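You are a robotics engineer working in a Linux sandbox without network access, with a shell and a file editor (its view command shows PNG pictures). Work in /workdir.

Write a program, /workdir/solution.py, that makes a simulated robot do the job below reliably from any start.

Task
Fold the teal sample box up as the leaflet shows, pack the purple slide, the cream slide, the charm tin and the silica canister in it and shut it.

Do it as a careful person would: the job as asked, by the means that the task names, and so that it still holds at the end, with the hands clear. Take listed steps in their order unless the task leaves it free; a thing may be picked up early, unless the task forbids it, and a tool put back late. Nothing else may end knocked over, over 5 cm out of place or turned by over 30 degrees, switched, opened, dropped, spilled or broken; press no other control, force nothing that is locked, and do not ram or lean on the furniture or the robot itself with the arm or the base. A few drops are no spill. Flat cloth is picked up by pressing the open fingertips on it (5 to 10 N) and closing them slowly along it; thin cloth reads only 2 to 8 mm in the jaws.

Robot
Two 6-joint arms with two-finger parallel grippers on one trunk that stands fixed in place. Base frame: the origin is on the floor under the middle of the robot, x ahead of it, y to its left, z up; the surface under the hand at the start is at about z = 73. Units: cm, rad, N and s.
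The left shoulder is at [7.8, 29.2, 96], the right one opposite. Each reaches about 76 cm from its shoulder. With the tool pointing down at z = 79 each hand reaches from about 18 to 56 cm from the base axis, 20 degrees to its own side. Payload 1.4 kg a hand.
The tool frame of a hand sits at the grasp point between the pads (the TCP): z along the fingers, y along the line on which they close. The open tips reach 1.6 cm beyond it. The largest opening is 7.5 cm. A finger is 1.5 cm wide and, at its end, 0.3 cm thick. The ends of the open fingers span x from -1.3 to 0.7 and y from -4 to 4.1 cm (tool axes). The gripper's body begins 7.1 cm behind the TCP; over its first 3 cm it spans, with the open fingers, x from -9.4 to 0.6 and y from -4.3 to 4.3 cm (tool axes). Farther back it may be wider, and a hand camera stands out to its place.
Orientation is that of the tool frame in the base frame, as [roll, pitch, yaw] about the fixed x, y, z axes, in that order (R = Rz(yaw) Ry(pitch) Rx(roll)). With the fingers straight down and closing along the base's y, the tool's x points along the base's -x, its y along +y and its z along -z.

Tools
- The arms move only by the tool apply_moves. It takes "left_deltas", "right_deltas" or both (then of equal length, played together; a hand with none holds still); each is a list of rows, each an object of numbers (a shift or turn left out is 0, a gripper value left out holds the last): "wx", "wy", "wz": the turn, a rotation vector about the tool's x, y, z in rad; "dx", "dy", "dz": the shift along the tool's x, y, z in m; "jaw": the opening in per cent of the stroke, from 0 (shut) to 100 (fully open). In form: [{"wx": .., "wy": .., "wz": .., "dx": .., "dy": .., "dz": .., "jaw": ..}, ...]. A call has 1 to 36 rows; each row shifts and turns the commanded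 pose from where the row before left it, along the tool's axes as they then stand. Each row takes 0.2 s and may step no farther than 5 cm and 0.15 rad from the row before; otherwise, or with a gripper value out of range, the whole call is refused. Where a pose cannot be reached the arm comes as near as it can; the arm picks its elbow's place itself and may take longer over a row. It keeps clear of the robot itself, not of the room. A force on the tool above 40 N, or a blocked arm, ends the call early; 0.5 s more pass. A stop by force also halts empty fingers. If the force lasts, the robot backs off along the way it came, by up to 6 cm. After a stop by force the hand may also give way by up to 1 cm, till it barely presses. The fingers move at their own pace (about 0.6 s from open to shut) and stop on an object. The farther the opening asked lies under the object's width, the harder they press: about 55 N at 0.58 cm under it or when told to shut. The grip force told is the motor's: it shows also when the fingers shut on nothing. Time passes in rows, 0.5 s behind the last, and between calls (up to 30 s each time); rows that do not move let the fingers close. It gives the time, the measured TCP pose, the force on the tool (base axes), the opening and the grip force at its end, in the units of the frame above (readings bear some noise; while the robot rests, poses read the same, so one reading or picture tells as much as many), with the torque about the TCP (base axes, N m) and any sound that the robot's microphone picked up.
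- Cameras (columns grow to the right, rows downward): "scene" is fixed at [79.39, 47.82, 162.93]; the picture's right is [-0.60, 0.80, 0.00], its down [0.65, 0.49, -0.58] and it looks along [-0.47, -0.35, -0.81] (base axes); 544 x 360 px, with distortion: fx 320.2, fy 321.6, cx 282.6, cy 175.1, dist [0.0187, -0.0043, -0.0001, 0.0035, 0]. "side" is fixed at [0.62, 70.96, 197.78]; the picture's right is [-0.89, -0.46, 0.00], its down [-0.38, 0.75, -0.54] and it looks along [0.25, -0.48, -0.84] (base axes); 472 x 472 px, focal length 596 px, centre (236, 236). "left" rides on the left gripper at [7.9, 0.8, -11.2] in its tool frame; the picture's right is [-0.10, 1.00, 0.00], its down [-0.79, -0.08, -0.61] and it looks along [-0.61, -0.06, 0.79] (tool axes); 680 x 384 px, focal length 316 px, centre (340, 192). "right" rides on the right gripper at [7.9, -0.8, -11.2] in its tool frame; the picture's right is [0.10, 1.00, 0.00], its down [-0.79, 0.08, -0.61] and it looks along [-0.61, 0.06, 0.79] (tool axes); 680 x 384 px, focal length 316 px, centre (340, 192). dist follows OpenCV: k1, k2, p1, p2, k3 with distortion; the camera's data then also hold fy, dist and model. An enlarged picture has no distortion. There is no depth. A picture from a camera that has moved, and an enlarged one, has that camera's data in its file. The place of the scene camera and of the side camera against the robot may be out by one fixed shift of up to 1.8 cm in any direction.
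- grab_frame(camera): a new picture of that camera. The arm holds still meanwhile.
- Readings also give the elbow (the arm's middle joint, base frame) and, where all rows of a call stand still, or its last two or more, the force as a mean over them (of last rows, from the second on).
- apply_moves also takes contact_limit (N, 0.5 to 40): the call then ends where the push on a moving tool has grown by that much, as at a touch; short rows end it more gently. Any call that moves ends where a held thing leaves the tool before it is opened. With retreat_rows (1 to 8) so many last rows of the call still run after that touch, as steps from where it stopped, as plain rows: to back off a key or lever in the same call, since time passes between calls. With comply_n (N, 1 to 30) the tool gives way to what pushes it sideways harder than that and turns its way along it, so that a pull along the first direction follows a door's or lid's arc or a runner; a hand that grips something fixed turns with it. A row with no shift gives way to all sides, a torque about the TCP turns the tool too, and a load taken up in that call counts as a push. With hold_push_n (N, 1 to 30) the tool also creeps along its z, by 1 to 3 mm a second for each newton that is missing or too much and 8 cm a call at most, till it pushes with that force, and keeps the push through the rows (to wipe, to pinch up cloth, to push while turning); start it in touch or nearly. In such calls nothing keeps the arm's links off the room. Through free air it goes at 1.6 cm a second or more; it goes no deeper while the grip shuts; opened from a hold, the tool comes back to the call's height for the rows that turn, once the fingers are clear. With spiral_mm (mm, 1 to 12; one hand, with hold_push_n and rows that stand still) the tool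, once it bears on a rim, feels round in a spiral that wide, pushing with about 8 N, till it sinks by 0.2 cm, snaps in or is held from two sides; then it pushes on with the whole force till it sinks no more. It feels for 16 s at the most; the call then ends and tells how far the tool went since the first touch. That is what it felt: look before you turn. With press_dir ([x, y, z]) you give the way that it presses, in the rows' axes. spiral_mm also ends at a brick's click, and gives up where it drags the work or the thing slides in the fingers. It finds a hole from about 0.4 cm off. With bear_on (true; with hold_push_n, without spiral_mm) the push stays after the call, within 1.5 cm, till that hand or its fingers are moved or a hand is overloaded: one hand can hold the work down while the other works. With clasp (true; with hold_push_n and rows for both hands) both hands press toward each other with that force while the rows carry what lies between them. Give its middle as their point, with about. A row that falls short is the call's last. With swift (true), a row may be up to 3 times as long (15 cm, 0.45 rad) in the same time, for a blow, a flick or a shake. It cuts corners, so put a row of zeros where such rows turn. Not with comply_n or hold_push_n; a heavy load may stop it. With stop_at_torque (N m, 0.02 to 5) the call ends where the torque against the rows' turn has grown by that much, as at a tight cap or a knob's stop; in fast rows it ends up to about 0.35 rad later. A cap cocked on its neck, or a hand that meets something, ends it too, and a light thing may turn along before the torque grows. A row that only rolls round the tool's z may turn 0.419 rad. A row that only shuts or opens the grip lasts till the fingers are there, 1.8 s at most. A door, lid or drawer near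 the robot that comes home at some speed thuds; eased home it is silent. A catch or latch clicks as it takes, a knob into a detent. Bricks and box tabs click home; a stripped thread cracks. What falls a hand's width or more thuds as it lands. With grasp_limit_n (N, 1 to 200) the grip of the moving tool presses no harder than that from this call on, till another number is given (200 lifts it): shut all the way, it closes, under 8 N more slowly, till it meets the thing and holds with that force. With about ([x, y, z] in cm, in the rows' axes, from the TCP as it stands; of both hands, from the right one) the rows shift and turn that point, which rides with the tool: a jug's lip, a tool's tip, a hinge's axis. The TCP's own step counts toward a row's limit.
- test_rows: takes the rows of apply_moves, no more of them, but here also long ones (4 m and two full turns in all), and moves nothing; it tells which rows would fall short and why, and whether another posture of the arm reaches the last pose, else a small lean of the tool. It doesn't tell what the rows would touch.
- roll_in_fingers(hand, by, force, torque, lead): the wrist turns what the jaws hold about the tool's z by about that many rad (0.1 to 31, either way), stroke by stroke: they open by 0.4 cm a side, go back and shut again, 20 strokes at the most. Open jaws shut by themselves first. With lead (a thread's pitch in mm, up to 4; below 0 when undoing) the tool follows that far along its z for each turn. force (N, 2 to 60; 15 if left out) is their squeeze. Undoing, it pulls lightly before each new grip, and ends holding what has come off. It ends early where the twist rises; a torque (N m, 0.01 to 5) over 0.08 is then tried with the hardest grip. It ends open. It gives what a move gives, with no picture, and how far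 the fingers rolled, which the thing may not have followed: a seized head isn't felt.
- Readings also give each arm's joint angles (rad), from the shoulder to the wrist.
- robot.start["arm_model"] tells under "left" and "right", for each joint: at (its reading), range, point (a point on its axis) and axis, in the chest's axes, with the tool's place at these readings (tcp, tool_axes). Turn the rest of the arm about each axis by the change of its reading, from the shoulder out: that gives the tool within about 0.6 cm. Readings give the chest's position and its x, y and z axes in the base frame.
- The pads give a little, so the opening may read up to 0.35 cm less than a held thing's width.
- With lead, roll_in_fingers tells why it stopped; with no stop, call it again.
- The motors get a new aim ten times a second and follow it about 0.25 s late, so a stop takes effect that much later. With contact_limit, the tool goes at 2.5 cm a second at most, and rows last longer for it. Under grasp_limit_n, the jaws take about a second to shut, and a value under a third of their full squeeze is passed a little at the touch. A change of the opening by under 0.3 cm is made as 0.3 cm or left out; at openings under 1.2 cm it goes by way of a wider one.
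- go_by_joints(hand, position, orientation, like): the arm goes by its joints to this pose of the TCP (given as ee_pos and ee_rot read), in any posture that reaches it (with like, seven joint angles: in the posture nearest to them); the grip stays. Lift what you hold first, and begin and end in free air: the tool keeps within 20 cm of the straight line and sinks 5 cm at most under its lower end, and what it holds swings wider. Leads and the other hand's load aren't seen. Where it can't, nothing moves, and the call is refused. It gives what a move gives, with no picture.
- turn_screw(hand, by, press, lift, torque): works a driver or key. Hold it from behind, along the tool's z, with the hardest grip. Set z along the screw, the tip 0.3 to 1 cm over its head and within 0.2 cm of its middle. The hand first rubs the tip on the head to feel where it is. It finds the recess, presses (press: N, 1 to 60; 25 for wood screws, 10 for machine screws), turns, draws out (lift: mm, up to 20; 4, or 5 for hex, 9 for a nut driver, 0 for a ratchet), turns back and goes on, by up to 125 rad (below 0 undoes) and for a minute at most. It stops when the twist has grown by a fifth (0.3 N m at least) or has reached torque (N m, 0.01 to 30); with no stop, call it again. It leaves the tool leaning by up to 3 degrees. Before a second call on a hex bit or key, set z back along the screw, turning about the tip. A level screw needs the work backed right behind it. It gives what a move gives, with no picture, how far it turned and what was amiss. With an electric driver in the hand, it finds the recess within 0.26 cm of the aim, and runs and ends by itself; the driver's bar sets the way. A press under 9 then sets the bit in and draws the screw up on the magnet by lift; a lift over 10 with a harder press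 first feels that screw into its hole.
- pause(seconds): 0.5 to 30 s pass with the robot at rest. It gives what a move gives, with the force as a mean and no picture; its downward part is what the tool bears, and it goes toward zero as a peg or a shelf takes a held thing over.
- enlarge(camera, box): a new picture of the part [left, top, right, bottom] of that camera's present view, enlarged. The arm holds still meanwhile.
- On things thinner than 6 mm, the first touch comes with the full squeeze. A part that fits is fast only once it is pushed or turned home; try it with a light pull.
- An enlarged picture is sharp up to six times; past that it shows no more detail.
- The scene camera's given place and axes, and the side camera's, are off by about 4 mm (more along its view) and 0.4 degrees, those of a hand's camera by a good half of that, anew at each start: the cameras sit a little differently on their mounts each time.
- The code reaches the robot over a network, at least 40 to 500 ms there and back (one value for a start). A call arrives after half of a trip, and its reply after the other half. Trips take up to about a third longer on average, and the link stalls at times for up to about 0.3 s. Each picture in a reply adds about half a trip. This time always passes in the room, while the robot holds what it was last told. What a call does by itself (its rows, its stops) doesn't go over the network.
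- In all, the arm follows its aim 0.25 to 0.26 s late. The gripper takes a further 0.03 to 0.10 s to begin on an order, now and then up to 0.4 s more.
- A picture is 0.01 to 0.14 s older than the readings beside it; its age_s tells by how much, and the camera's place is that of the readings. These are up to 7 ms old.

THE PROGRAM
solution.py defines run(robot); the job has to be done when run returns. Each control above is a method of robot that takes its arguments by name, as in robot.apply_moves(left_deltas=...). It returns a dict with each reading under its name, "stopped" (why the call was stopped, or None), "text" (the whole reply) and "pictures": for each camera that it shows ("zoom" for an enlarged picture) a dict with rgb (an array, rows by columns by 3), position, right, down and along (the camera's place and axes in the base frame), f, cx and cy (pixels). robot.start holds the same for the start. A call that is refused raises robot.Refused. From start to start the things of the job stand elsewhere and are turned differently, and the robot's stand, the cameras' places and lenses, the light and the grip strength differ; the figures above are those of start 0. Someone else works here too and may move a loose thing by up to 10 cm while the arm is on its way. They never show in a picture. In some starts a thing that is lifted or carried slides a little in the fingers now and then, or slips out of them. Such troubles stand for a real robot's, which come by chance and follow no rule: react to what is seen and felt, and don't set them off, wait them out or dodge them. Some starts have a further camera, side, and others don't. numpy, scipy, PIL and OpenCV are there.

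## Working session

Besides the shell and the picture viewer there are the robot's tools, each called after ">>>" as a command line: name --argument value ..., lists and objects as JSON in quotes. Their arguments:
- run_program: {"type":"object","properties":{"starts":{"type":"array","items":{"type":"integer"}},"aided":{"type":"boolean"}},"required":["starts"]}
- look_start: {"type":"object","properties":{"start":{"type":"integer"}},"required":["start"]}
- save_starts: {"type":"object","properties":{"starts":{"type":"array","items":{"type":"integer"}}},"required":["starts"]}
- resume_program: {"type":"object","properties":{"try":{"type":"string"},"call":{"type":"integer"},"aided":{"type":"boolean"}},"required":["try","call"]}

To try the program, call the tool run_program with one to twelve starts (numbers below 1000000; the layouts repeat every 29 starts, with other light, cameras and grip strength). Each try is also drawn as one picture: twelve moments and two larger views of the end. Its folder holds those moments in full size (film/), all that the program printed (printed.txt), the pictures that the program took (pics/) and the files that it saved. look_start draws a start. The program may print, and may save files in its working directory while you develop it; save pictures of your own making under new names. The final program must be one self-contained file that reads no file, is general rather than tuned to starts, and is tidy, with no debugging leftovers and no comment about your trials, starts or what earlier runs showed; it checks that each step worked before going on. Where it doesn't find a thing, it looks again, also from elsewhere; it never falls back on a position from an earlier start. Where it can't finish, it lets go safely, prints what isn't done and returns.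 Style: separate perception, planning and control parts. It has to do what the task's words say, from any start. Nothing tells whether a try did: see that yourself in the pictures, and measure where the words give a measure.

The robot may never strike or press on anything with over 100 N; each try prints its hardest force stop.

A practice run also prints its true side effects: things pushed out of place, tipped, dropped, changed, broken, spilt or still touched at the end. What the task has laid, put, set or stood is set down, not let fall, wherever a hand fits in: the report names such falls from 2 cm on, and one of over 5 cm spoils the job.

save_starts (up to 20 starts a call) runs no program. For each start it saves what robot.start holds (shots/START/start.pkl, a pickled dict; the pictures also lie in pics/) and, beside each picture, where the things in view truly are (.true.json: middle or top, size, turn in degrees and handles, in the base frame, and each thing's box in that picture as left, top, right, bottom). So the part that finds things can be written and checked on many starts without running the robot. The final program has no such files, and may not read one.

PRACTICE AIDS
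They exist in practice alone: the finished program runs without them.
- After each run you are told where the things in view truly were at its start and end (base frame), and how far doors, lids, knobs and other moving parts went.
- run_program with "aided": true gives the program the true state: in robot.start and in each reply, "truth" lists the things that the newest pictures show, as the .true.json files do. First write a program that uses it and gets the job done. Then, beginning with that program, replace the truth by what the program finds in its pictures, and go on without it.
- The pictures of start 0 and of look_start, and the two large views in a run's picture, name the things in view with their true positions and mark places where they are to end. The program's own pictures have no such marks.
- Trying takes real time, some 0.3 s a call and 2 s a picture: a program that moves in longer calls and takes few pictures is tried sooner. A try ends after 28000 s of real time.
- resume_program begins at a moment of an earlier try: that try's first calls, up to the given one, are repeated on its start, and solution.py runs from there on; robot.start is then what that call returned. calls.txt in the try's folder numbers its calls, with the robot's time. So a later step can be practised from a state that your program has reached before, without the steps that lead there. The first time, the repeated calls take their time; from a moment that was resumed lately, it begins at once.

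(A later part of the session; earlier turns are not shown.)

```bash
cd /workdir && sed -n 1,470p src/c_planning.py
```

```text
# ======================================================================================================
# Planning: strokes of a hand, and how well they fit
# ======================================================================================================

MOST_LAG = np.array([0.16, 0.16, 0.16, 0.19, 0.18, 0.18])  # rad; a joint that lags much more counts as blocked
FULL_GRIP = 200


@dataclass
class Aim:
    """A waypoint: the tool's true pose, and the force that it is to exert there with its point `at`."""
    pose: np.ndarray
    opening: float
    box: Box = None  # the shape of the box by then
    push: np.ndarray = (0, 0, 0)
    at: np.ndarray = (0, 0, FINGER_TIP)
    pace: float = 1.0  # cm a row on the way there
    wait: int = 0  # still rows once there
    grip: float = FULL_GRIP
    feel: bool = False  # whether to check there if the push was right


@dataclass
class Stroke:
    """The waypoints of one hand from free air to free air; its fingers may touch the named panels."""
    hand: str
    aims: list
    touches: tuple = ()
    merit: float = 0.0
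    margin: float = 0.0  # room that it needs beyond the usual
    joints: np.ndarray = None

    @property
    def widest(self):
        return max(aim.opening for aim in self.aims)

    def is_like(self, stroke):
        if (self.hand, self.touches, len(self.aims)) != (stroke.hand, stroke.touches, len(stroke.aims)):
            return False
        distance, angle = gap(*(inverse(aim.box.place) @ aim.pose for aim in (self.aims[2], stroke.aims[2])))
        return distance < 10 and angle < 0.12


def displaced(stroke, motion):
    """The same stroke on something that has moved."""
    return replace(stroke, aims=[replace(aim, pose=motion @ aim.pose, push=motion[:3, :3] @ aim.push) for aim in stroke.aims])


def commanded_joints(belief, hand, aims):
    """The joint commands that bring the soft, miscalibrated arm to the aims, their least margin,
    and by what factor the hardest push is more than the arm can give."""
    arm = belief.arms[hand]
    joints, margin = arm.solve(np.array([aim.pose for aim in aims]))
    torques = arm.torques(joints, [aim.at for aim in aims], [aim.push for aim in aims])
    strain = np.maximum(1, (abs(torques) * MOTOR_GIVE / MOST_LAG).max(1, keepdims=True))
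    torques /= strain
    joints = joints - belief.joint_errors(hand, joints - belief[hand, "offset"]) + torques * (MOTOR_GIVE + LINK_GIVE)
    if margin.min() < 0 or abs(np.diff(joints, axis=0)).max(initial=0) > 1.6:
        return joints, -1, strain.max()
    return joints, arm.solve(arm.tool(joints))[1].min(), strain.max()


def finger_span(back):
    """The tool's x at the two edges of a finger, so far back from its end."""
    return np.maximum(-0.55 - 1.2 * back, -9.4), 0.55


def finger_distance(points, opening):
    """Lower bound of the distance from points in the tool's frame to the wedge-shaped fingers."""
    x, y, back = points[:, 0], abs(points[:, 1]) - opening / 2, FINGER_TIP - points[:, 2]
    low, high = finger_span(back)
    return np.max([-y, (y - 0.3 - 0.32 * back) * 0.95, x - high, (low - x) * 0.64, -back, back - 9], 0)


def body_distance(points):
    def to_block(centre, half):
        return np.linalg.norm(np.maximum(abs(points - centre) - half, 0), axis=1)

    return np.minimum(to_block((-4.4, 0, -13.1), (5, 4.5, 6)), to_block((5, 0, -13), (5.5, 2.4, 2.6)))


BODY_CORNERS = np.array([*itertools.product((0.6, -9.4), (-4.5, 4.5), (-6, -19)),
                         *((x, y, z) for x, z in ((9.7, -9.9), (11, -11.8), (10.5, -15.6)) for y in (-2.4, 2.4))])


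def hand_points(aim):
    """Points on the surface of the hand at an aim."""
    fingers = [(x, side * (aim.opening / 2 + y), FINGER_TIP - back) for side in (1, -1) for back in np.arange(9)
               for x in np.linspace(*finger_span(back), 2 + back // 2) for y in (0, 0.3 + 0.32 * back)]
    body = itertools.product(np.linspace(0.6, -9.4, 4), np.linspace(-4.5, 4.5, 4), np.linspace(-7.1, -19, 5))
    camera = itertools.product((3, 6, 8.5, 10.5), (-2.4, 0, 2.4), (-10.4, -13, -15.6))
    return moved(aim.pose, [*fingers, *body, *camera])


def hand_room(stroke, points):
    """Least room between a hand along its stroke and some points."""
    local = [(moved(inverse(aim.pose), points), aim.opening) for aim in stroke.aims]
    return min(min(finger_distance(p, opening).min(), body_distance(p).min()) for p, opening in local)


def clearance(stroke, obstacles):
    """Least room (cm) between the hand and all that it is not to touch."""
    room = 9.0
    for aim in stroke.aims:
        to_tool = inverse(aim.pose)
        others = moved(to_tool, np.vstack([aim.box.cloud(without=stroke.touches), obstacles]))
        everything = np.vstack([others, moved(to_tool, aim.box.cloud())])
        room = min(room, finger_distance(others, aim.opening).min() + 0.8, body_distance(everything).min() - 0.3,
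                   moved(aim.pose, BODY_CORNERS)[:, 2].min() - TABLE - 0.5, 9 * (moved(aim.pose, TIP)[2] - TABLE + 0.3))
    return room


LINK_RADII = np.repeat([6.4, 6.4, 3.5], 5)


def link_points(arm, joints):
    """Points along the forearm, the wrist and the hand."""
    _, points, axes = arm.chain(joints)
    ends = np.concatenate([points[:, 2:5], points[:, 4:5] + 14 * axes[:, 5:]], 1)
    shares = np.linspace(0, 1, 5)[:, None]
    return (ends[:, :3, None] + np.diff(ends, axis=1)[:, :, None] * shares).reshape(len(joints), -1, 3)


GUARD_BALLS = np.array([(9.5, 0, -12.5, 2.6), *((x, side * y, z, radius) for side in (1, -1) for x, y, z, radius in (
    (-1.3, 3.1, -2.2, 4.7), (0, 5.6, -5.7, 3), (-8.5, 5.6, -6.5, 3.1)))])


def trunk_room(arm, stroke):
    """Least room between an arm and the robot's platform or its own foot, as the robot's own guard reckons it."""
    def distance(points):
        return np.hypot(np.maximum(points[..., 0] - 14.3, 0), np.maximum(points[..., 2] - 85.4, 0))

    centres = GUARD_BALLS[:, :3] * (1, 0.55 + 0.45 * stroke.widest / FULL_OPENING, 1)
    balls = np.array([moved(T, centres) for T in arm.tool(stroke.joints)])
    nearest = np.minimum(distance(balls), np.linalg.norm((balls - arm.foot)[..., :2], axis=-1) - 4.6)
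    return min((nearest - GUARD_BALLS[:, 3]).min(), (distance(link_points(arm, stroke.joints)) - 0.75 * LINK_RADII).min())


def arm_room(belief, first, second):
    a, b = (link_points(belief.arms[stroke.hand], stroke.joints).reshape(-1, len(LINK_RADII), 1, 3)
            for stroke in (first, second))
    distances = np.linalg.norm(a[:, None] - b.swapaxes(1, 2), axis=-1)
    return (distances - LINK_RADII - LINK_RADII[:, None]).min()


def comfort(room, enough):
    """Zero where there is room enough, falling to -1 where there is none."""
    return -max(0.0, 1 - room / enough) ** 2


def ranked(belief, strokes, obstacles, keep=40):
    """The strokes that can be made, best first."""
    reachable = []
    for stroke in strokes:
        stroke.joints, margin, strain = commanded_joints(belief, stroke.hand, stroke.aims)
        if margin > 0.03 and (room := trunk_room(belief.arms[stroke.hand], stroke)) > 0.6:
            stroke.merit += comfort(margin, 0.2) + comfort(room, 2.5) - 4 * (strain - 1)
            reachable.append(stroke)
    clear = []
    for stroke in sorted(reachable, key=lambda stroke: -stroke.merit):
        room = clearance(stroke, obstacles) - stroke.margin
        if room > 0:
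            stroke.merit += comfort(room, 1.5)
            clear.append(stroke)
        if len(clear) == keep:
            break
    return sorted(clear, key=lambda stroke: -stroke.merit)


def best_pairs(belief, strokes, holding, obstacles):
    """Pairs of a stroke and a hold of the other hand that leaves room for it, best first."""
    strokes, pairs = ranked(belief, strokes, obstacles, 20), []
    for hand in {stroke.hand for stroke in strokes}:
        holds = ranked(belief, holding(other(hand)), obstacles, 150)
        for stroke in (stroke for stroke in strokes if stroke.hand == hand and holds):
            swept = np.vstack([aim.box.cloud(without=holds[0].touches) for aim in stroke.aims[::3]])
            for hold in holds:
                room = arm_room(belief, stroke, replace(hold, joints=hold.joints[-1:]))
                if room > -1:
                    lever = np.linalg.norm(hold.aims[-1].pose[:2, 3] - stroke.aims[2].pose[:2, 3])
                    pairs.append((stroke.merit + hold.merit + comfort(room, 7) - lever / 100, stroke, hold, swept))
    offered = []
    for _, stroke, hold, swept in sorted(pairs, key=lambda pair: -pair[0]):
        if (offered.count(id(stroke)) < 3 and clearance(replace(hold, aims=hold.aims[-1:]), swept) > 0.4
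                and hand_room(stroke, hand_points(hold.aims[-1])) > 2):
            offered.append(id(stroke))
            yield stroke, hold


def route(arm, start, goal, obstacles, enough):
    """Free-air poses from one pose to another: up, across with the joints turning evenly, and down."""
    def above(end, height):
        inward = unit((arm.foot - end[:3, 3]) * (1, 1, 0))
        rises = np.array([shifted(end, max(0, height - less - end[2, 3]) * EZ + pull * inward)
                          for less in (0, 3, 6) for pull in (0, 2, 4, 7)] + [end])
        return rises[np.argmax(np.append(arm.solve(rises[:-1])[1] > 0.03, True))]

    best = None
    for height in TABLE + np.array([12, 16, 21, 26, 32]):
        first, last = (arm.solve(above(end, height))[0] for end in (start, goal))
        poses = arm.tool(np.linspace(first, last, 2 + int(abs(last - first).max() / 0.2)))
        room = min(hand_room(Stroke("", [Aim(T, opening) for T in poses]), obstacles) for opening in (0, FULL_OPENING))
        if best is None or room > best[0] + 0.3:
            best = room, [*poses, goal]
        if room > enough:
            break
    return best[1]


SIGHT_LINES = np.array([toward(bearing) * cos(elevation) + EZ * sin(elevation) for elevation in (85, 72, 60, 48)
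                        for bearing in range(0, 360, 90 if elevation > 80 else 30)])


def telling(box, name, lines):
    """Merits of sight lines for making out how far a panel is folded: across its crease, and a little off its plane."""
    if name == "base":
        return lines[:, 2] / 2
    return lines[:, 2] / 2 - 6 * (abs(lines @ box.direction(EZ, name)) - 0.42) ** 2 - 2 * (lines[:, :2] @ box.crease(name)[1][:2]) ** 2


def viewing_strokes(belief, box, points, context, distances, liking):
    """Poses from which a hand's camera sees the points, and as much of their context, past its own fingers.

    `liking` gives the merits of directions from the points to the camera.
    """
    middle = points.mean(0)
    views = list(itertools.product(SIGHT_LINES, distances, range(0, 360, 30)))
    cameras = np.array([pose(middle + distance * line, tool_axes(-line, toward(roll + 1)) @ rotation(EX, -19))
                        for line, distance, roll in views])

    def shown(some):
        local = np.einsum("cpi,cij->cpj", some - cameras[:, None, :3, 3], cameras[:, :3, :3])
        u, v = np.moveaxis(local[..., :2] / np.maximum(local[..., 2:], 1), -1, 0)
        return ((abs(u) < 0.98) & (abs(v) < 0.56) & ((v < -0.17) | (abs(u) > 0.48 + 1.1 * v))).mean(1)

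    merits = 3 * shown(points) + shown(context) + liking(np.array([line for line, _, _ in views]))
    for hand in HANDS:
        tools = cameras @ inverse(belief.cameras[hand])
        joints, margin = belief.arms[hand].solve(tools)
        worth = np.where((margin > 0.1) & (tools[:, 2, 3] > TABLE + 7), merits - abs(joints[:, 4:]).sum(1) / 12, -np.inf)
        for i in np.argsort(-worth)[:40]:
            if np.isfinite(worth[i]):
                yield Stroke(hand, [Aim(tools[i], FULL_OPENING, box)], merit=worth[i], margin=2.5)


# ======================================================================================================
# Planning: the ways to fold
# ======================================================================================================

FOLDING_MOMENT = 0.55  # N cm for each cm of a crease's length


def panel_width(name):
    """How far the free edge lies from the crease, across the panel's middle."""
    panel = PANELS[name]
    reaches = (panel.outline - panel.hinge) @ np.array([-panel.axis[1], panel.axis[0]])
    return reaches[0 if name == "inner" else reaches.argmax()]


def lowest_corner(R):
    """The tool's x of that corner of a fingertip which hangs lowest."""
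    return 0.55 if R[2, 0] < 0 else -0.55


def leaning(up, out, axis, lean, flip):
    """Fingers down, closing across the crease, and leaning along it."""
    return rotation(out, lean) @ tool_axes(-up, flip * axis)


def lifting_strokes(box, name, places):
    """Raises a flat panel a little: one finger presses beside the crease, the other grips the free edge.

    Press and grip are eased as the hand leans over, to spare the wrist.
    """
    point, axis, out, up = box.fold_axes(name)
    span = panel_width(name) + 1.0
    wide, swings = span + 0.6, (44, 38) if name == "inner" else (33, 29)
    for hand, along, lean, flip, swing in itertools.product(HANDS, places, (-28, -15, 0, 15, 28), (1, -1), swings):
        R = leaning(up, out, axis, lean, flip)
        outer = np.sign(R[:, 1] @ out)
        foot = point + along * axis - 1.0 * out + CARD / 2 * up

        def aim(width, angle, opening, height=0.0, press=0, share=0.0, **more):
            tip = np.array([lowest_corner(R), -outer * width / 2, FINGER_TIP])
            return Aim(tool_pose(foot + height * up, rotation(axis, angle) @ R, tip), opening,
                       box.folded({name: max(angle, 0)}), -press * up, tip + outer * share * width * EY, **more)

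        aims = [aim(wide, 0, wide, height=4), aim(wide, -2, wide, height=0.3, pace=1.5), aim(wide, -2, wide, press=12, share=0.5),
                aim(wide, -2, wide, press=25, share=0.3, wait=1, pace=1.5), aim(span, -2, 0, press=25, share=0.3, wait=7, grip=12),
                aim(span, 5, 0, press=25, grip=12), aim(span, 12, 0, press=23, grip=12),
                aim(span, 20, 0, press=20, grip=9), aim(span, swing, 0, press=17, wait=3, grip=9),
                aim(wide - 0.5, swing, wide, press=6, wait=1, pace=2.5), aim(wide, swing - 4, wide, height=1, pace=2),
                aim(wide, 10, wide, height=1.5, pace=2.5), aim(wide, 5, wide, height=5, pace=2.5)]
        yield Stroke(hand, aims, touched_with(name), merit=(swing - swings[0]) / 20 - abs(lean) / 200)


def touched_with(name):
    return (*creases_under(name), "base", *children(name))


def children(name):
    return [child for child in CREASES if name in creases_under(child)[1:]]


def rest_angle(folded_to):
    """Where a crease springs back to from this angle."""
    return 0.56 * folded_to


def crease_moment(name, angle, rest):
    """What it takes (N cm) to bend a crease to this angle from where it rests."""
    panel = PANELS[name]
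    springy = max(15, 0.75 * rest)
    return FOLDING_MOMENT * np.ptp(panel.outline @ panel.axis) * np.clip((angle - rest) / springy, 0, 1)


def sweeping_strokes(box, name, places, end, depth, presses=(), outermost=None, tilts=(20, 10, 0)):
    """Folds a raised panel over with the pad of the trailing finger, presses it down if told, and eases it back.

    While the panel lies low, the pad leans on its edge so that friction takes it along.
    Where more panels follow, the pad slides under the outermost one like a ramp, so that they do not buckle.
    """
    point, axis, out, up = box.fold_axes(name)
    outermost = outermost or name
    edge = box.crease(outermost)[0] + panel_width(outermost) * np.cross(box.direction(EZ, outermost), axis) - point
    width, first = math.hypot(edge @ out, edge @ up), math.degrees(math.atan2(edge @ up, edge @ out))
    for hand, along, tilt, lean, flip in itertools.product(HANDS, places, tilts, (-30, -15, 0, 15, 30), (1, -1)):
        R = rotation(axis, -tilt) @ leaning(up, out, axis, lean, flip)
        tip = np.array([lowest_corner(R), np.sign(R[:, 1] @ out) * FULL_OPENING / 2, FINGER_TIP])
        down = -up * cos(tilt) - out * sin(tilt)

        def aim(angle, rest, aside=np.zeros(3), leans=1, **more):
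            radial, normal = out * cos(angle) + up * sin(angle), up * cos(angle) - out * sin(angle)
            if angle < 90 - tilt:
                offset, lever = (width - 0.4) * radial + min(depth, (width * sin(angle) - 0.1) / cos(tilt)) * down, width
            else:
                offset, lever = (width - depth) * radial - CARD / 2 * normal, width - depth
            push = normal * crease_moment(name, angle, rest) / lever - 1.5 * up * (width * sin(angle) < 1.2)
            push -= leans * radial * crease_moment(name, 90, 0) / width / math.tan(math.radians(min(angle + tilt + 15, 90)))
            return Aim(tool_pose(point + along * axis + offset + aside, R, tip), FULL_OPENING,
                       box.folded({name: angle}), push, tip, **more)

        rest = rest_angle(end)
        ready = aim(first, first, (1.6 + 1.6 * sin(tilt)) * out, 0)
        aims = [raised(ready, 5), ready, aim(first, first, pace=0.7, wait=1)]
        aims += [aim(angle, first, pace=0.7, feel=angle > 60) for angle in first + (end - first) * np.linspace(0.1, 1, 10) ** 1.3]
        aims += [aim(end, first, feel=True, wait=2)]
        way = unit(0.4 * unit(aims[-1].push) + 0.6 * R[:, 2] - 0.3 * EZ)
        aims += [replace(aims[-1], push=press * way, feel=False, wait=3) for press in presses]
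        aims += [aim(angle, rest, pace=0.5 if presses else 1) for angle in np.linspace(end, rest - 14, 6)[1:]]
        aims += [aim(rest - 14, rest, -(depth + 0.5) * down, 0, pace=2)]
        aims += [raised(aims[-1], 3)]
        yield Stroke(hand, aims, touched_with(name), merit=(tilt - tilts[0]) / 60 - abs(lean) / 300)


SHUT_FINGERS = np.array([(x, side * (0.3 + 0.32 * back), FINGER_TIP - back) for back in np.arange(0, 7, 0.25)
                         for x in np.linspace(*finger_span(back), 4) for side in (1, -1)])
TIP = np.array([0, 0, FINGER_TIP])


def touching(box, name, R, spot, rest, off=0.0, **more):
    """The aim at which the shut fingers, their tip over a spot (x, y) of a panel, meet its outer face."""
    frame, panel = box.frames[name], PANELS[name]
    local = (SHUT_FINGERS - TIP) @ R.T @ frame[:3, :3] + (*spot, 0)
    over = ((local[:, :2] > panel.outline.min(0)) & (local[:, :2] < panel.outline.max(0))).all(1)
    first = np.argmax(np.where(over, local[:, 2], -9))
    lever = np.cross(local[first] - (*panel.hinge, 0), EZ) @ (*panel.axis, 0)
    push = frame[:3, 2] * crease_moment(name, box.angles[name], rest) / max(lever, 2)
    tip = moved(frame, (*spot, -local[first, 2] - off))
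    return Aim(tool_pose(tip, R, TIP), 0, box, push, SHUT_FINGERS[first], **more)


def raised(aim, by, **changes):
    return replace(aim, **dict(pose=shifted(aim.pose, by * EZ), push=np.zeros(3), wait=0, pace=2, feel=False) | changes)


def ear_strokes(box, name, end):
    """Carries an ear round its upright crease, then stands its side wall up again.

    The fingers meet the ear low and far out: a push high up would tip the wall in and jam the ear on the floor.
    Toward the end the wall gives way outward.
    """
    side, first = PANELS[name].parent, box.angles[name]
    box = box.folded({side: 84})
    point, axis, out, inward = box.fold_axes(name)
    sx, sy = np.sign(PANELS[name].hinge)
    for hand, lean, overhang, facing in itertools.product(HANDS, (18, 27, 36), (-15, -5, 5, 15, 25), range(25, 151, 25)):
        fingers = -EZ - out * math.tan(math.radians(lean)) - inward * (1, 1, 0) * math.tan(math.radians(overhang))
        R = tool_axes(fingers, rotation(axis, facing) @ inward)

        def on_ear(angle, rest, **more):
            height, radius = (np.interp(angle, (40, 100), ends) for ends in ((1.7, 3.0), (4.5, 4.2)))
            spot = sx * (HALF_LENGTH + height), sy * (7.33 + radius)
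            return touching(box.folded({name: angle, side: np.interp(angle, (90, 170), (84, 64))}), name, R, spot, rest, **more)

        def on_side(angle, **more):
            return touching(box.folded({side: angle, name: rest}), side, R, (sx * 14.8, sy * 4.5), 80, **more)

        rest = rest_angle(end)
        ready = on_ear(first - 12, first, off=1.3)
        aims = [raised(ready, 6), ready]
        aims += [on_ear(angle, first, pace=0.7, feel=angle > 60) for angle in np.linspace(first, end, 9)]
        aims += [on_ear(end, first, feel=True, wait=2)]
        aims += [on_ear(angle, rest) for angle in np.linspace(end, rest - 25, 5)[1:]]
        ready = on_side(66, off=0.7)
        aims += [raised(aims[-1], 4.5), raised(ready, 3.2), ready, on_side(100, pace=0.7, wait=1), on_side(72, off=0.5, pace=0.5)]
        aims += [raised(aims[-1], 4)]
        contact = moved(inverse(aims[3].box.frames[name]) @ aims[3].pose, aims[3].at)
        tipping = (abs(contact[0]) - HALF_LENGTH) / (abs(contact[1]) - 7.33)
        yield Stroke(hand, aims, (side, *children(side)), merit=-2 * max(0, tipping - 0.4) - abs(facing - 75) / 200 - abs(overhang + 5) / 150)


def righting_strokes(box, side):
    """Stands a side wall up that leans outward."""
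    point, axis, out, up = box.fold_axes(side)
    for hand, along, tilt, lean, flip in itertools.product(HANDS, (-3, 0, 3), (20, 10, 0), (-25, 0, 25), (1, -1)):
        R = rotation(axis, -tilt) @ leaning(up, out, axis, lean, flip)

        def aim(angle, **more):
            return touching(box.folded({side: angle}), side, R, (np.sign(PANELS[side].hinge[0]) * 14.8, along), 80, **more)

        ready = aim(box.angles[side] - 5, off=1)
        aims = [raised(ready, 4), ready, aim(90, pace=0.7), aim(101, pace=0.7, wait=1), aim(75, off=0.5, pace=0.5)]
        yield Stroke(hand, aims + [raised(aims[-1], 4)], (side, *children(side)),
                     merit=tilt / 100 - abs(lean) / 200)


FRONT = ("front", "top", "inner")


def rolling_strokes(box):
    """Raises the front wall, rolls the inner wall over the ears and pinches both till the tabs are home.

    A wall that has sprung back from this is taken between both fingers from the start.
    """
    point, axis, out, up = box.fold_axes("front")
    first = np.array([box.angles[name] for name in FRONT])
    free_edge, inset = -14.225 - panel_width("inner"), 1.5
    for hand, along, lean, flip in itertools.product(HANDS, (-1, 0, 1), (-15, 0, 15), (1, -1)):
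        upright = leaning(up, out, axis, lean, flip)
        leading = -np.sign(upright[:, 1] @ out)

        def aim(angles, tilt, push=0.0, pull=0.0, opening=None, aside=np.zeros(3), **more):
            """The leading finger meets the inner wall near its free edge; the other backs the front wall."""
            shape = box.folded(dict(zip(FRONT, angles)))
            R, slope = rotation(axis, -tilt) @ upright, sum(angles)
            target = shape.point(-along, free_edge + inset, 0, "inner")
            if slope < 108 - tilt:
                edge = shape.point(-along, free_edge + 0.2, 0, "inner")
                down = -up * cos(tilt - 18) - out * sin(tilt - 18)
                target = edge + down * min(inset, (edge[2] - TABLE - 0.3) / cos(tilt - 18))
            if opening is None:
                opening = (shape.point(0, -13, 0, "front") - target) @ out / cos(tilt)
            at = np.array([lowest_corner(R), leading * (opening / 2 + 0.3 * (slope < 180 - tilt)), FINGER_TIP])
            force = push * shape.direction(EZ, "inner") * (1 if slope < 185 else EZ) - pull * out
            return Aim(tool_pose(target + aside, R, at), opening, shape, force, at, **more)

        if first[1:].sum() < 55:
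            ready = aim(first, 42, opening=0, aside=2 * out)
            aims = [raised(ready, 4), ready]
            aims += [aim((front, first[1] + 6 * share, first[2] + 6 * share), 42, 1.2 * share, opening=0)
                     for front, share in zip(np.linspace(first[0], 93, 5), np.linspace(0, 1, 5))]
            aims += [aim((93, 22, 12), 35, 2.5, 0.5, 0), aim((93, 38, 13), 28, 2.5, 0.5, 2),
                     aim((93, 54, 13), 20, 2.6, 0.7, 5), aim((93, 70, 13), 14, 2.8, 1, 6.2)]
            aims += [aim((91, 80, inner), tilt, 5, 1.5, pace=0.6, feel=True) for inner, tilt in ((18, 10), (30, 6), (45, 3))]
        else:
            course = np.linspace(first, (91, 76, max(first[2], 50)), 6)
            ready = aim(first, 96 - first[0], opening=7.2)
```

```bash
cd /workdir && sed -n 470,790p src/c_planning.py
```

```text
            ready = aim(first, 96 - first[0], opening=7.2)
            aims = [replace(ready, pose=shifted(ready.pose, -back * ready.pose[:3, 2])) for back in (6, 1)]
            aims += [aim(angles, 94 - angles[0], 0.8 * i, 0.25 * i, pace=0.6) for i, angles in enumerate(course)]
        shut = box.folded(dict.fromkeys(FRONT, 90))

        def astride(height, opening, press=0, **more):
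            at = np.array([lowest_corner(upright), -leading * opening / 2, FINGER_TIP])
            target = box.point(-along, -HALF_WIDTH - CARD / 2, CARD + height)
            return Aim(tool_pose(target, upright, at), opening, shut, -press * up, at * (1, 0, 1), **more)

        aims += [astride(1.5, 3.9, 7, pace=0.6), astride(0, 3.6, 9, pace=0.6, wait=1), astride(0.3, 3.6, wait=1),
                 replace(astride(0.3, 0.9, wait=8, grip=25), opening=0), astride(0.3, 1.3, wait=3)]
        yield Stroke(hand, aims + wiping_aims(shut, upright, -along, 1.3, 7), (*FRONT, "base"),
                     merit=-abs(lean) / 100 - abs(along) / 30)


def wiping_aims(box, R, along, opening, grip):
    """Pinches the rolled front wall and wipes it down till its tabs click into the floor.

    The pinch is light: it has to line the tabs up with their slots, but a hard one would lock the wall on the ears.
    """
    def aim(height, opening, press=0, **more):
        return Aim(tool_pose(box.point(along, -7.3, height), R, TIP), opening, box, -press * EZ, TIP, **more)

    aims = [aim(2.8, opening, wait=1), aim(2.8, 0, wait=10, grip=grip)]
    aims += [aim(2.6, 0, share * grip, wait=2, grip=grip, pace=0.5) for share in (1, 1.5, 2, 2.5)]
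    return aims + [aim(0.8, 0, 3, wait=1, grip=grip), aim(0.8, 2.8, wait=3), aim(11, 2.8)]


def seating_strokes(box, along, grip):
    point, axis, out, up = box.fold_axes("front")
    for hand, lean, flip in itertools.product(HANDS, (-15, 0, 15), (1, -1)):
        aims = wiping_aims(box, leaning(up, out, axis, lean, flip), along, 3.2, grip)
        yield Stroke(hand, [raised(aims[0], 8), *aims], (*FRONT, "base"), merit=-abs(lean) / 40)


def pressing_strokes(box, y, first, press, touches):
    """Presses what stands `first` high at this y down to the rim."""
    for hand, bearing, lean, flip in itertools.product(HANDS, (90, 270), (0, 15), (1, -1)):
        across = box.direction(toward(bearing))
        R = tool_axes(across * sin(lean) - EZ * cos(lean), flip * across)
        tip = TIP + EX * lowest_corner(R) * (lean > 0)

        def aim(height, press=0, **more):
            return Aim(tool_pose(box.point(0, y, height), R, tip), 2, box, -press * EZ, tip, **more)

        aims = [aim(first + 5), aim(first + 0.8), aim(RIM + 0.1, press / 3, pace=0.5, wait=1),
                aim(RIM, press, pace=0.5, wait=3), aim(RIM + 0.4, pace=0.5, wait=1), aim(first + 2, pace=0.5), aim(first + 5)]
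        yield Stroke(hand, aims, touches, merit=-lean / 60)


def holding_strokes(box, hand, spots, press=20):
    """Pins the box down with both fingertips."""
    for (x, y), bearing, lean, flip in itertools.product(spots, range(0, 360, 30), (15, 30), (1, -1)):
        R = tool_axes(-EZ * cos(lean) - toward(bearing) * sin(lean), flip * toward(bearing))
        tip = np.array([lowest_corner(R), 0, FINGER_TIP])

        def aim(height, press=0, **more):
            return Aim(tool_pose(box.point(x, y, CARD + height), R, tip), 6, box, -press * EZ, tip, **more)

        yield Stroke(hand, [aim(8), aim(0.8, pace=2), aim(0, press / 3, pace=0.6), aim(0, press, wait=1)],
                     ("base", "front", "back", "lid"))


def dragging_strokes(box, hand, spots, goal):
    """One hand's part in sliding the box to a goal: a fingertip presses on it and pulls along."""
    course = [box.at(place) for place in places_between(place_of(box.place), goal)]
    for (x, y), bearing, lean, flip in itertools.product(spots, range(0, 360, 30), (10, 25), (1, -1)):
        R = tool_axes(-EZ * cos(lean) - toward(bearing) * sin(lean), flip * toward(bearing))
        tip, track = np.array([lowest_corner(R), 0, FINGER_TIP]), [shape.point(x, y, CARD) for shape in course]
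        way = track[-1] - track[0]
        pull = 0.4 * way / max(np.linalg.norm(way), 2)

        def aim(i, height=0.0, push=np.zeros(3), **more):
            return Aim(tool_pose(track[i] + height * EZ, R, tip), 0, course[i], push, tip, **more)

        aims = [aim(0, 7), aim(0, 0.8, pace=2), aim(0, 0, -10 * EZ, pace=0.7, wait=1)]
        aims += [aim(i, 0, 10 * (pull - EZ)) for i in range(1, len(course))]
        aims += [aim(-1, 0, 6 * (pull - EZ), wait=2), aim(-1, 0, -2 * EZ, wait=2), aim(-1, 1.5, pace=0.6), aim(-1, 7, pace=2)]
        yield Stroke(hand, aims, ("base", *FRONT, "back", "lid"), merit=-abs(x) / 30)


def places_between(start, goal):
    return np.linspace(start, [*goal[:2], start[2] + wrapped(goal[2] - start[2])], 5)


LID = ("back", "lid", "flap", "wing+", "wing-")


def on_lid(box, R, along, back, lid, **more):
    """The aim at which the shut fingers hold the lid at these angles.

    A lid that is bent already is met at its hinge till the back wall stands, or its wings would land on the ears.
    """
    spot = along, 15 if lid > 25 and back < 90 else np.interp(back + lid, (30, 80, 140), (25.2, 23, 19.5))
    return touching(box.folded({"back": back, "lid": lid}), "lid", R, spot, -20, **more)


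def lid_pushes(box, R, along, *ends):
    """Aims that get behind the lid and push it upright and on to these angles; R has the fingers upright."""
    def aim(back, lid, **more):
        tilt = np.interp(back + lid, (20, 120), (52, 44))
        return on_lid(box, rotation(box.crease("back")[1], -tilt) @ R, along, back, lid, **more)

    first = box.angles["back"], box.angles["lid"]
    ready = aim(*first, off=2.5, pace=2)
    ready = replace(ready, push=np.zeros(3))
    behind = replace(ready, pose=shifted(ready.pose, 5 * box.direction(EY)))
    course = [*np.linspace(first, (89.5, max(first[1], 14)), 6), *((90, max(first[1], lid)) for lid in ends)]
    return [raised(behind, 11), behind, ready] + [aim(*angles, pace=1.3) for angles in course]


def raising_strokes(box):
    """Hoists the lid by its flap till the fingers can get behind it, then pushes the back wall upright."""
    point, axis, out, up = box.fold_axes("back")
    first = np.array([box.angles[name] for name in ("back", "lid", "flap")])
    for hand, along, lean, flip in itertools.product(HANDS, (-4, 0, 4), (-30, -15, 0, 15, 30), (1, -1)):
        upright = leaning(up, out, axis, lean, flip)

        def on_flap(angles, opening, lift=0.0, back=0.0, **more):
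            shape = box.folded(dict(zip(("back", "lid", "flap"), angles)))
            R = rotation(axis, min(sum(angles), 90) - 90) @ upright
            return Aim(tool_pose(shape.point(along, 30.3 + back, CARD / 2, "flap"), R, TIP), opening, shape,
                       lift * shape.direction(EZ, "lid"), **more)

        taken, top, rest = first + (0, 0, 12), np.array([60, 4, 32]), np.array([25, 2, first[2]])
        aims = [on_flap(taken, 3.2, back=8), on_flap(taken, 3.2, back=3, pace=2), on_flap(taken, 3.2),
                on_flap(taken, 0, wait=6, grip=10)]
        aims += [on_flap(angles, 0, 1, grip=10, pace=1.5) for angles in np.linspace(taken, top, 7)[1:]]
        aims += [on_flap(angles, 0, grip=10, pace=1.5) for angles in np.linspace(top, rest, 4)[1:]]
        aims += [on_flap(rest, 3.2, wait=3), on_flap(rest, 3.2, back=4.5, pace=2)]
        pushes = lid_pushes(aims[-1].box, upright, along, 18)
        aims += pushes + [replace(aim, push=aim.push / 2, pace=2) for aim in pushes[-3:2:-1]]
        aims += [replace(aims[-1], pose=shifted(aims[-1].pose, 4 * out), push=np.zeros(3))]
        yield Stroke(hand, aims + [raised(aims[-1], 8)], LID, merit=-abs(lean) / 100 - abs(along) / 30)


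def shutting_strokes(box):
    """Pushes back wall and lid over from behind till the lid begins to come down."""
    point, axis, out, up = box.fold_axes("back")
    for hand, along, lean, flip in itertools.product(HANDS, (-4, 0, 4), (-30, -15, 0, 15, 30), (1, -1)):
        aims = lid_pushes(box, leaning(up, out, axis, lean, flip), along, 32, 45, 57)
        yield Stroke(hand, aims, LID, merit=-abs(lean) / 100 - abs(along) / 30)


def before_box(box):
    """Orientations that lean out over the front wall with the camera toward the lid, and their merits."""
    for tilt, bearing in itertools.product((30, 38), (-30, -15, 0, 15, 30)):
        inward = rotation(EZ, bearing) @ box.direction(EY)
        yield tool_axes(inward * sin(tilt) - EZ * cos(tilt), inward), -abs(bearing) / 100 - (tilt - 30) / 50


def rim_holding_strokes(box, hand, press=12):
    """Pins the box down by the outer edge of its front wall, with the end of the shut fingers."""
    for along, (R, merit) in itertools.product((-4, 0, 4), before_box(box)):
        def aim(height, press=0, out=0, **more):
            at = TIP - 0.4 * EX
            return Aim(tool_pose(box.point(along, -HALF_WIDTH - out, RIM + height), R, at), 0, box, -press * EZ, at, **more)

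        yield Stroke(hand, [aim(3, out=5), aim(1.2, pace=2), aim(0, press / 3, pace=0.6), aim(0, press, wait=1)],
                     (*FRONT, "base"), merit - abs(along) / 20)


def tucking_strokes(box, hand):
    """Straddles the lid's front corner: one finger bends the springy flap in, the other brings the lid down."""
    point, axis, out, up = box.fold_axes("front")
    lid, flap = box.angles["lid"], box.angles["flap"]
    for along, lean, flip in itertools.product((-3, 0, 3), (-30, -15, 0, 15, 30), (1, -1)):
        upright = leaning(up, out, axis, lean, flip)

        def aim(lid, angle, press, share=1.0, free=0.0, **more):
            """The front fingertip slides up the flap as the lid sinks, so that it stays above the rim."""
            shape = box.folded({"back": 89, "lid": lid, "flap": angle})
            lever = np.interp(lid, (62, 80, 84), (3.8, 2.1, 1.0))
            opening = max(lever + 2, 5) + free
            outer = shape.point(along, 27.87 + lever, -free, "flap")
            x, y, z = moved(inverse(shape.frames["lid"]), outer)
            inner = shape.point(along, y - math.sqrt(opening ** 2 - z ** 2), 0, "lid")
            R = rotation(axis, -math.degrees(math.asin((inner - outer) @ up / opening))) @ upright
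            at = np.array([lowest_corner(R), np.sign(R[:, 1] @ out) * opening / 2, FINGER_TIP])
            push = share * crease_moment("flap", angle, flap) / 3.8 * shape.direction(EZ, "flap") + press * shape.direction(EZ, "lid")
            return Aim(tool_pose(outer, R, at), opening, shape, push, at, pace=0.6, **more)

        ready, held = aim(lid, flap, 0), (max(lid, 52), flap + 6)
        aims = [raised(ready, 5), raised(ready, 1.2), aim(*held, 0.3, wait=1)]
        aims += [aim(*angles, 0.3) for angles in np.linspace(held, (59, 106), 6)[1:]]
        aims += [aim(64, 105, 1), aim(70, 103, 2), aim(76, 101, 2.5), aim(81, 99, 3, wait=1), aim(82, 96, 3, 0.5),
                 aim(84, 92, 3, 0, wait=2), aim(84, 90, 3, 0, 2, wait=2)]
        yield Stroke(hand, aims + [raised(aims[-1], 1.5, pace=0.5), raised(aims[-1], 7)], (*LID, *FRONT),
                     -abs(lean) / 100 - abs(along) / 20)


def backing_aims(box, pushing, tucking):
    """For the hand that has pushed the lid: aims to go behind the back wall, and to back it against a tuck."""
    R, along = pushing.pose[:3, :3], moved(inverse(box.place), pushing.pose[:3, 3])[0]

    def behind(force, off=0.0, **more):
        aim = touching(box.folded({"back": 89}), "back", R, (along, HALF_WIDTH + 4.9), 80, off, **more)
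        return replace(aim, push=force * box.direction(-EY))

    leaving = replace(on_lid(box, R, along, 90, 54, off=2), push=np.zeros(3))
    forces = [aim.push @ box.direction(EY) for aim in tucking]
    return ([leaving, raised(behind(0, 1.5), 3), behind(0, 1.5), behind(0.5, pace=0.6, wait=1)],
            [behind(max(force, 0), 0.5 * (aim.box.angles["lid"] > 82.5)) for force, aim in zip(forces, tucking)])


# ======================================================================================================
# Planning: where the box and the samples go, and how a sample is carried
# ======================================================================================================

SAMPLE_GRIP = 20


def stations(box, table):
    """Where the box can be worked on, from near to far.

    There it lies square to the robot with its lid to one side, well on the table and clear of what stands on it.
    """
    yaw = 180 * round(place_of(box.place)[2] / 180)
    y = -7 * cos(yaw)
    edge = 41 - table.inset(np.array([41, y, TABLE]))
    places = np.array([(x, y, yaw) for x in np.arange(max(36, edge + 6), max(46.5, edge + 14.5))])
    standing = cKDTree(table.obstacles[:, :2])
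    rooms = np.array([standing.query(box.at(place).cloud()[:, :2])[0].min() for place in places])
    return places[rooms >= min(1.5, rooms.max())]


def work_zone(box, places):
    """Gives how far a sample lies beyond what the blank sweeps on its way, and beyond what the hands need round it."""
    swept = np.vstack([box.at(place).cloud()[::4] for place in places_between(place_of(box.place), places.mean(0))])
    before = lifted(list(itertools.product((-3, 0, 3), (-22, -25, -28))), 0)
    worked = np.vstack([np.vstack([box.at(place).cloud()[::4], moved(flat_pose(*place), before)]) for place in places[::3]])
    return lambda sample: min(sample.room(swept) - 1.5, sample.room(worked) - 4.5)


def resting_places(belief, sample, table, others, room):
    """Free places on the table at which a sample is easy to take up again, and their merits."""
    spots = table.free[(table.free[:, :2] % 3 == 0).all(1) & (table.free[:, 0] > 26)]
    reach = np.linalg.norm(spots[:, :2] - belief.arms[HANDS[int(sample.place[1] < 0)]].foot[:2], axis=1)
    travel = np.linalg.norm(spots[:, :2] - sample.place[:2], axis=1)
    places = []
    near = (reach < 58) & (travel > 3.5)
    for spot, merit in zip(spots[near], (-np.maximum(reach - 45, 0) / 12 - travel / 60)[near]):
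        for yaw in range(0, 360, 30 if sample.is_slide else 360):
            there = sample.at((*spot[:2], yaw))
            apart = min(there.room(others) - 2.5, table.inset(there.spine()).min() - sample.radius - 2.5)
            if apart > 0:
                places.append((merit + comfort(apart, 3) / 2 + 2 * comfort(room(there), 2), there.place))
    return sorted(places, key=lambda item: -item[0])[:60]


def slot_places(box, sample, others):
    """Free places in the box, as near to the sample's own as can be, and their merits."""
    near, places = -np.sign(box.direction(EX)[0]), []
    for dx, dy in sorted(itertools.product(range(-16, 6), range(-8, 9)), key=np.linalg.norm):
        spot = box.point(near * (sample.slot[0] + dx), sample.slot[1] + dy)
        for yaw in (90, 270) if sample.is_slide else (0,):
            there = sample.at((*spot[:2], place_of(box.place)[2] + yaw))
            if is_packed(box, there, 0.5) and there.room(others) > 0.4 - 0.5 * sample.is_slide:
                places.append((comfort(there.room(others), 1.2) - math.hypot(dx, dy) / 2, there.place))
        if len(places) >= 8:
            break
    return places


def is_packed(box, sample, spare=0.0):
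    """Whether a sample lies in the box, clear by so much of where wings and flap come down."""
    x, y, _ = moved(inverse(box.place), sample.spine()).T
    return min(10.1 - abs(x).max(), y.min() + 5.8, 7.6 - y.max()) > sample.radius + spare


def leaves_room(box, sample):
    """Whether a slide keeps to its own half of the box."""
    return not sample.is_slide or abs(moved(inverse(box.place), sample.spine())[:, 1] - sample.slot[1]).max() < 1.8


def holds(sample, exact):
    """Where to take a sample: the lowest point of the fingertips, the line that they close on, and a merit.

    A slide that is taken askew may turn in the fingers, so that will not do where it has to be set down exactly.
    """
    if not sample.is_slide:
        return [((0, 0, height), bearing, -height / 2) for bearing in range(0, 180, 15) for height in (0.1, 0.9, 1.6)
                if height < sample.parts[0][:, 2].max() - 1]
    askew = [((0, y, 0.1), bearing, -1.8 - abs(bearing) / 30) for y in (-4.4, 4.0) for bearing in (-32, -16, 16, 32)]
    square = [((0, y, 0.1), 0, merit) for y, merit in ((-1.2, 0), (1.4, -0.1), (-2.8, -0.8), (-4.4, -1.8), (4.0, -1.8))]
    return square + ([] if exact else askew + [((x, 1.3, 1.8), 90, -2.3) for x in (1.5, -1.5)])


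def grasping_strokes(box, sample, exact):
    frame = flat_pose(*sample.place)
    tilts = [0, *(way * tilt for tilt in (10, 20, 30, 36, 42, 47, 51, 55) for way in (1, -1))]
    for hand, (spot, bearing, merit), tilt, flip in itertools.product(HANDS, holds(sample, exact), tilts, (1, -1)):
        closing = frame[:3, :3] @ toward(bearing)
        R = rotation(closing, tilt) @ tool_axes(-EZ, flip * np.cross(closing, EZ))
        pad, corner = np.array([-0.45, 0, FINGER_TIP - 0.8]), np.array([lowest_corner(R), 0, FINGER_TIP])
        T = tool_pose(moved(frame, spot) + EZ * (R @ (pad - corner))[2], R, pad)
        down = Aim(T, FULL_OPENING - 0.3, box, -2 * EZ * (spot[2] < 0.5), corner, pace=0.35, wait=1)
        shut = replace(down, opening=0, grip=SAMPLE_GRIP, wait=8)
        aims = [raised(down, 7), raised(down, 1.5, pace=1.5), down, shut, raised(shut, 1.5, pace=0.5), raised(shut, 5, pace=1.5)]
        yield Stroke(hand, aims, ("base",), merit - abs(tilt) / 40)


def setting_strokes(box, sample, grasp, places, width):
    """Sets down what a grasp holds, as it stood, and lets go."""
    held = grasp.aims[2]
    for (merit, place), turn in itertools.product(places, range(0, 360, 360 if sample.is_slide else 15)):
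        T = flat_pose(*place + (0, 0, turn)) @ inverse(flat_pose(*sample.place)) @ held.pose
        down = Aim(T, 0, box, -1.5 * EZ, held.at, pace=0.4, wait=2, grip=SAMPLE_GRIP)
        free = replace(down, opening=width + 1.1, push=held.push / 2, wait=4)
        aims = [raised(down, 9), raised(down, 1.2, pace=1.2), down, free, raised(free, 3, pace=0.6), raised(free, 9, pace=1.5)]
        yield Stroke(grasp.hand, aims, ("base",), merit)


def best_carriages(belief, box, sample, places, obstacles, exact):
    """Pairs of a grasp and a setting down, best first."""
    pairs = []
    for grasp in ranked(belief, grasping_strokes(box, sample, exact), obstacles, 24):
        settings = setting_strokes(box, sample, grasp, places, 2 * sample.radius - sample.is_slide * 0.7)
        pairs += [(grasp, setting) for setting in ranked(belief, settings, obstacles, 6)[:2]]
    return sorted(pairs, key=lambda pair: -pair[0].merit - pair[1].merit)
```

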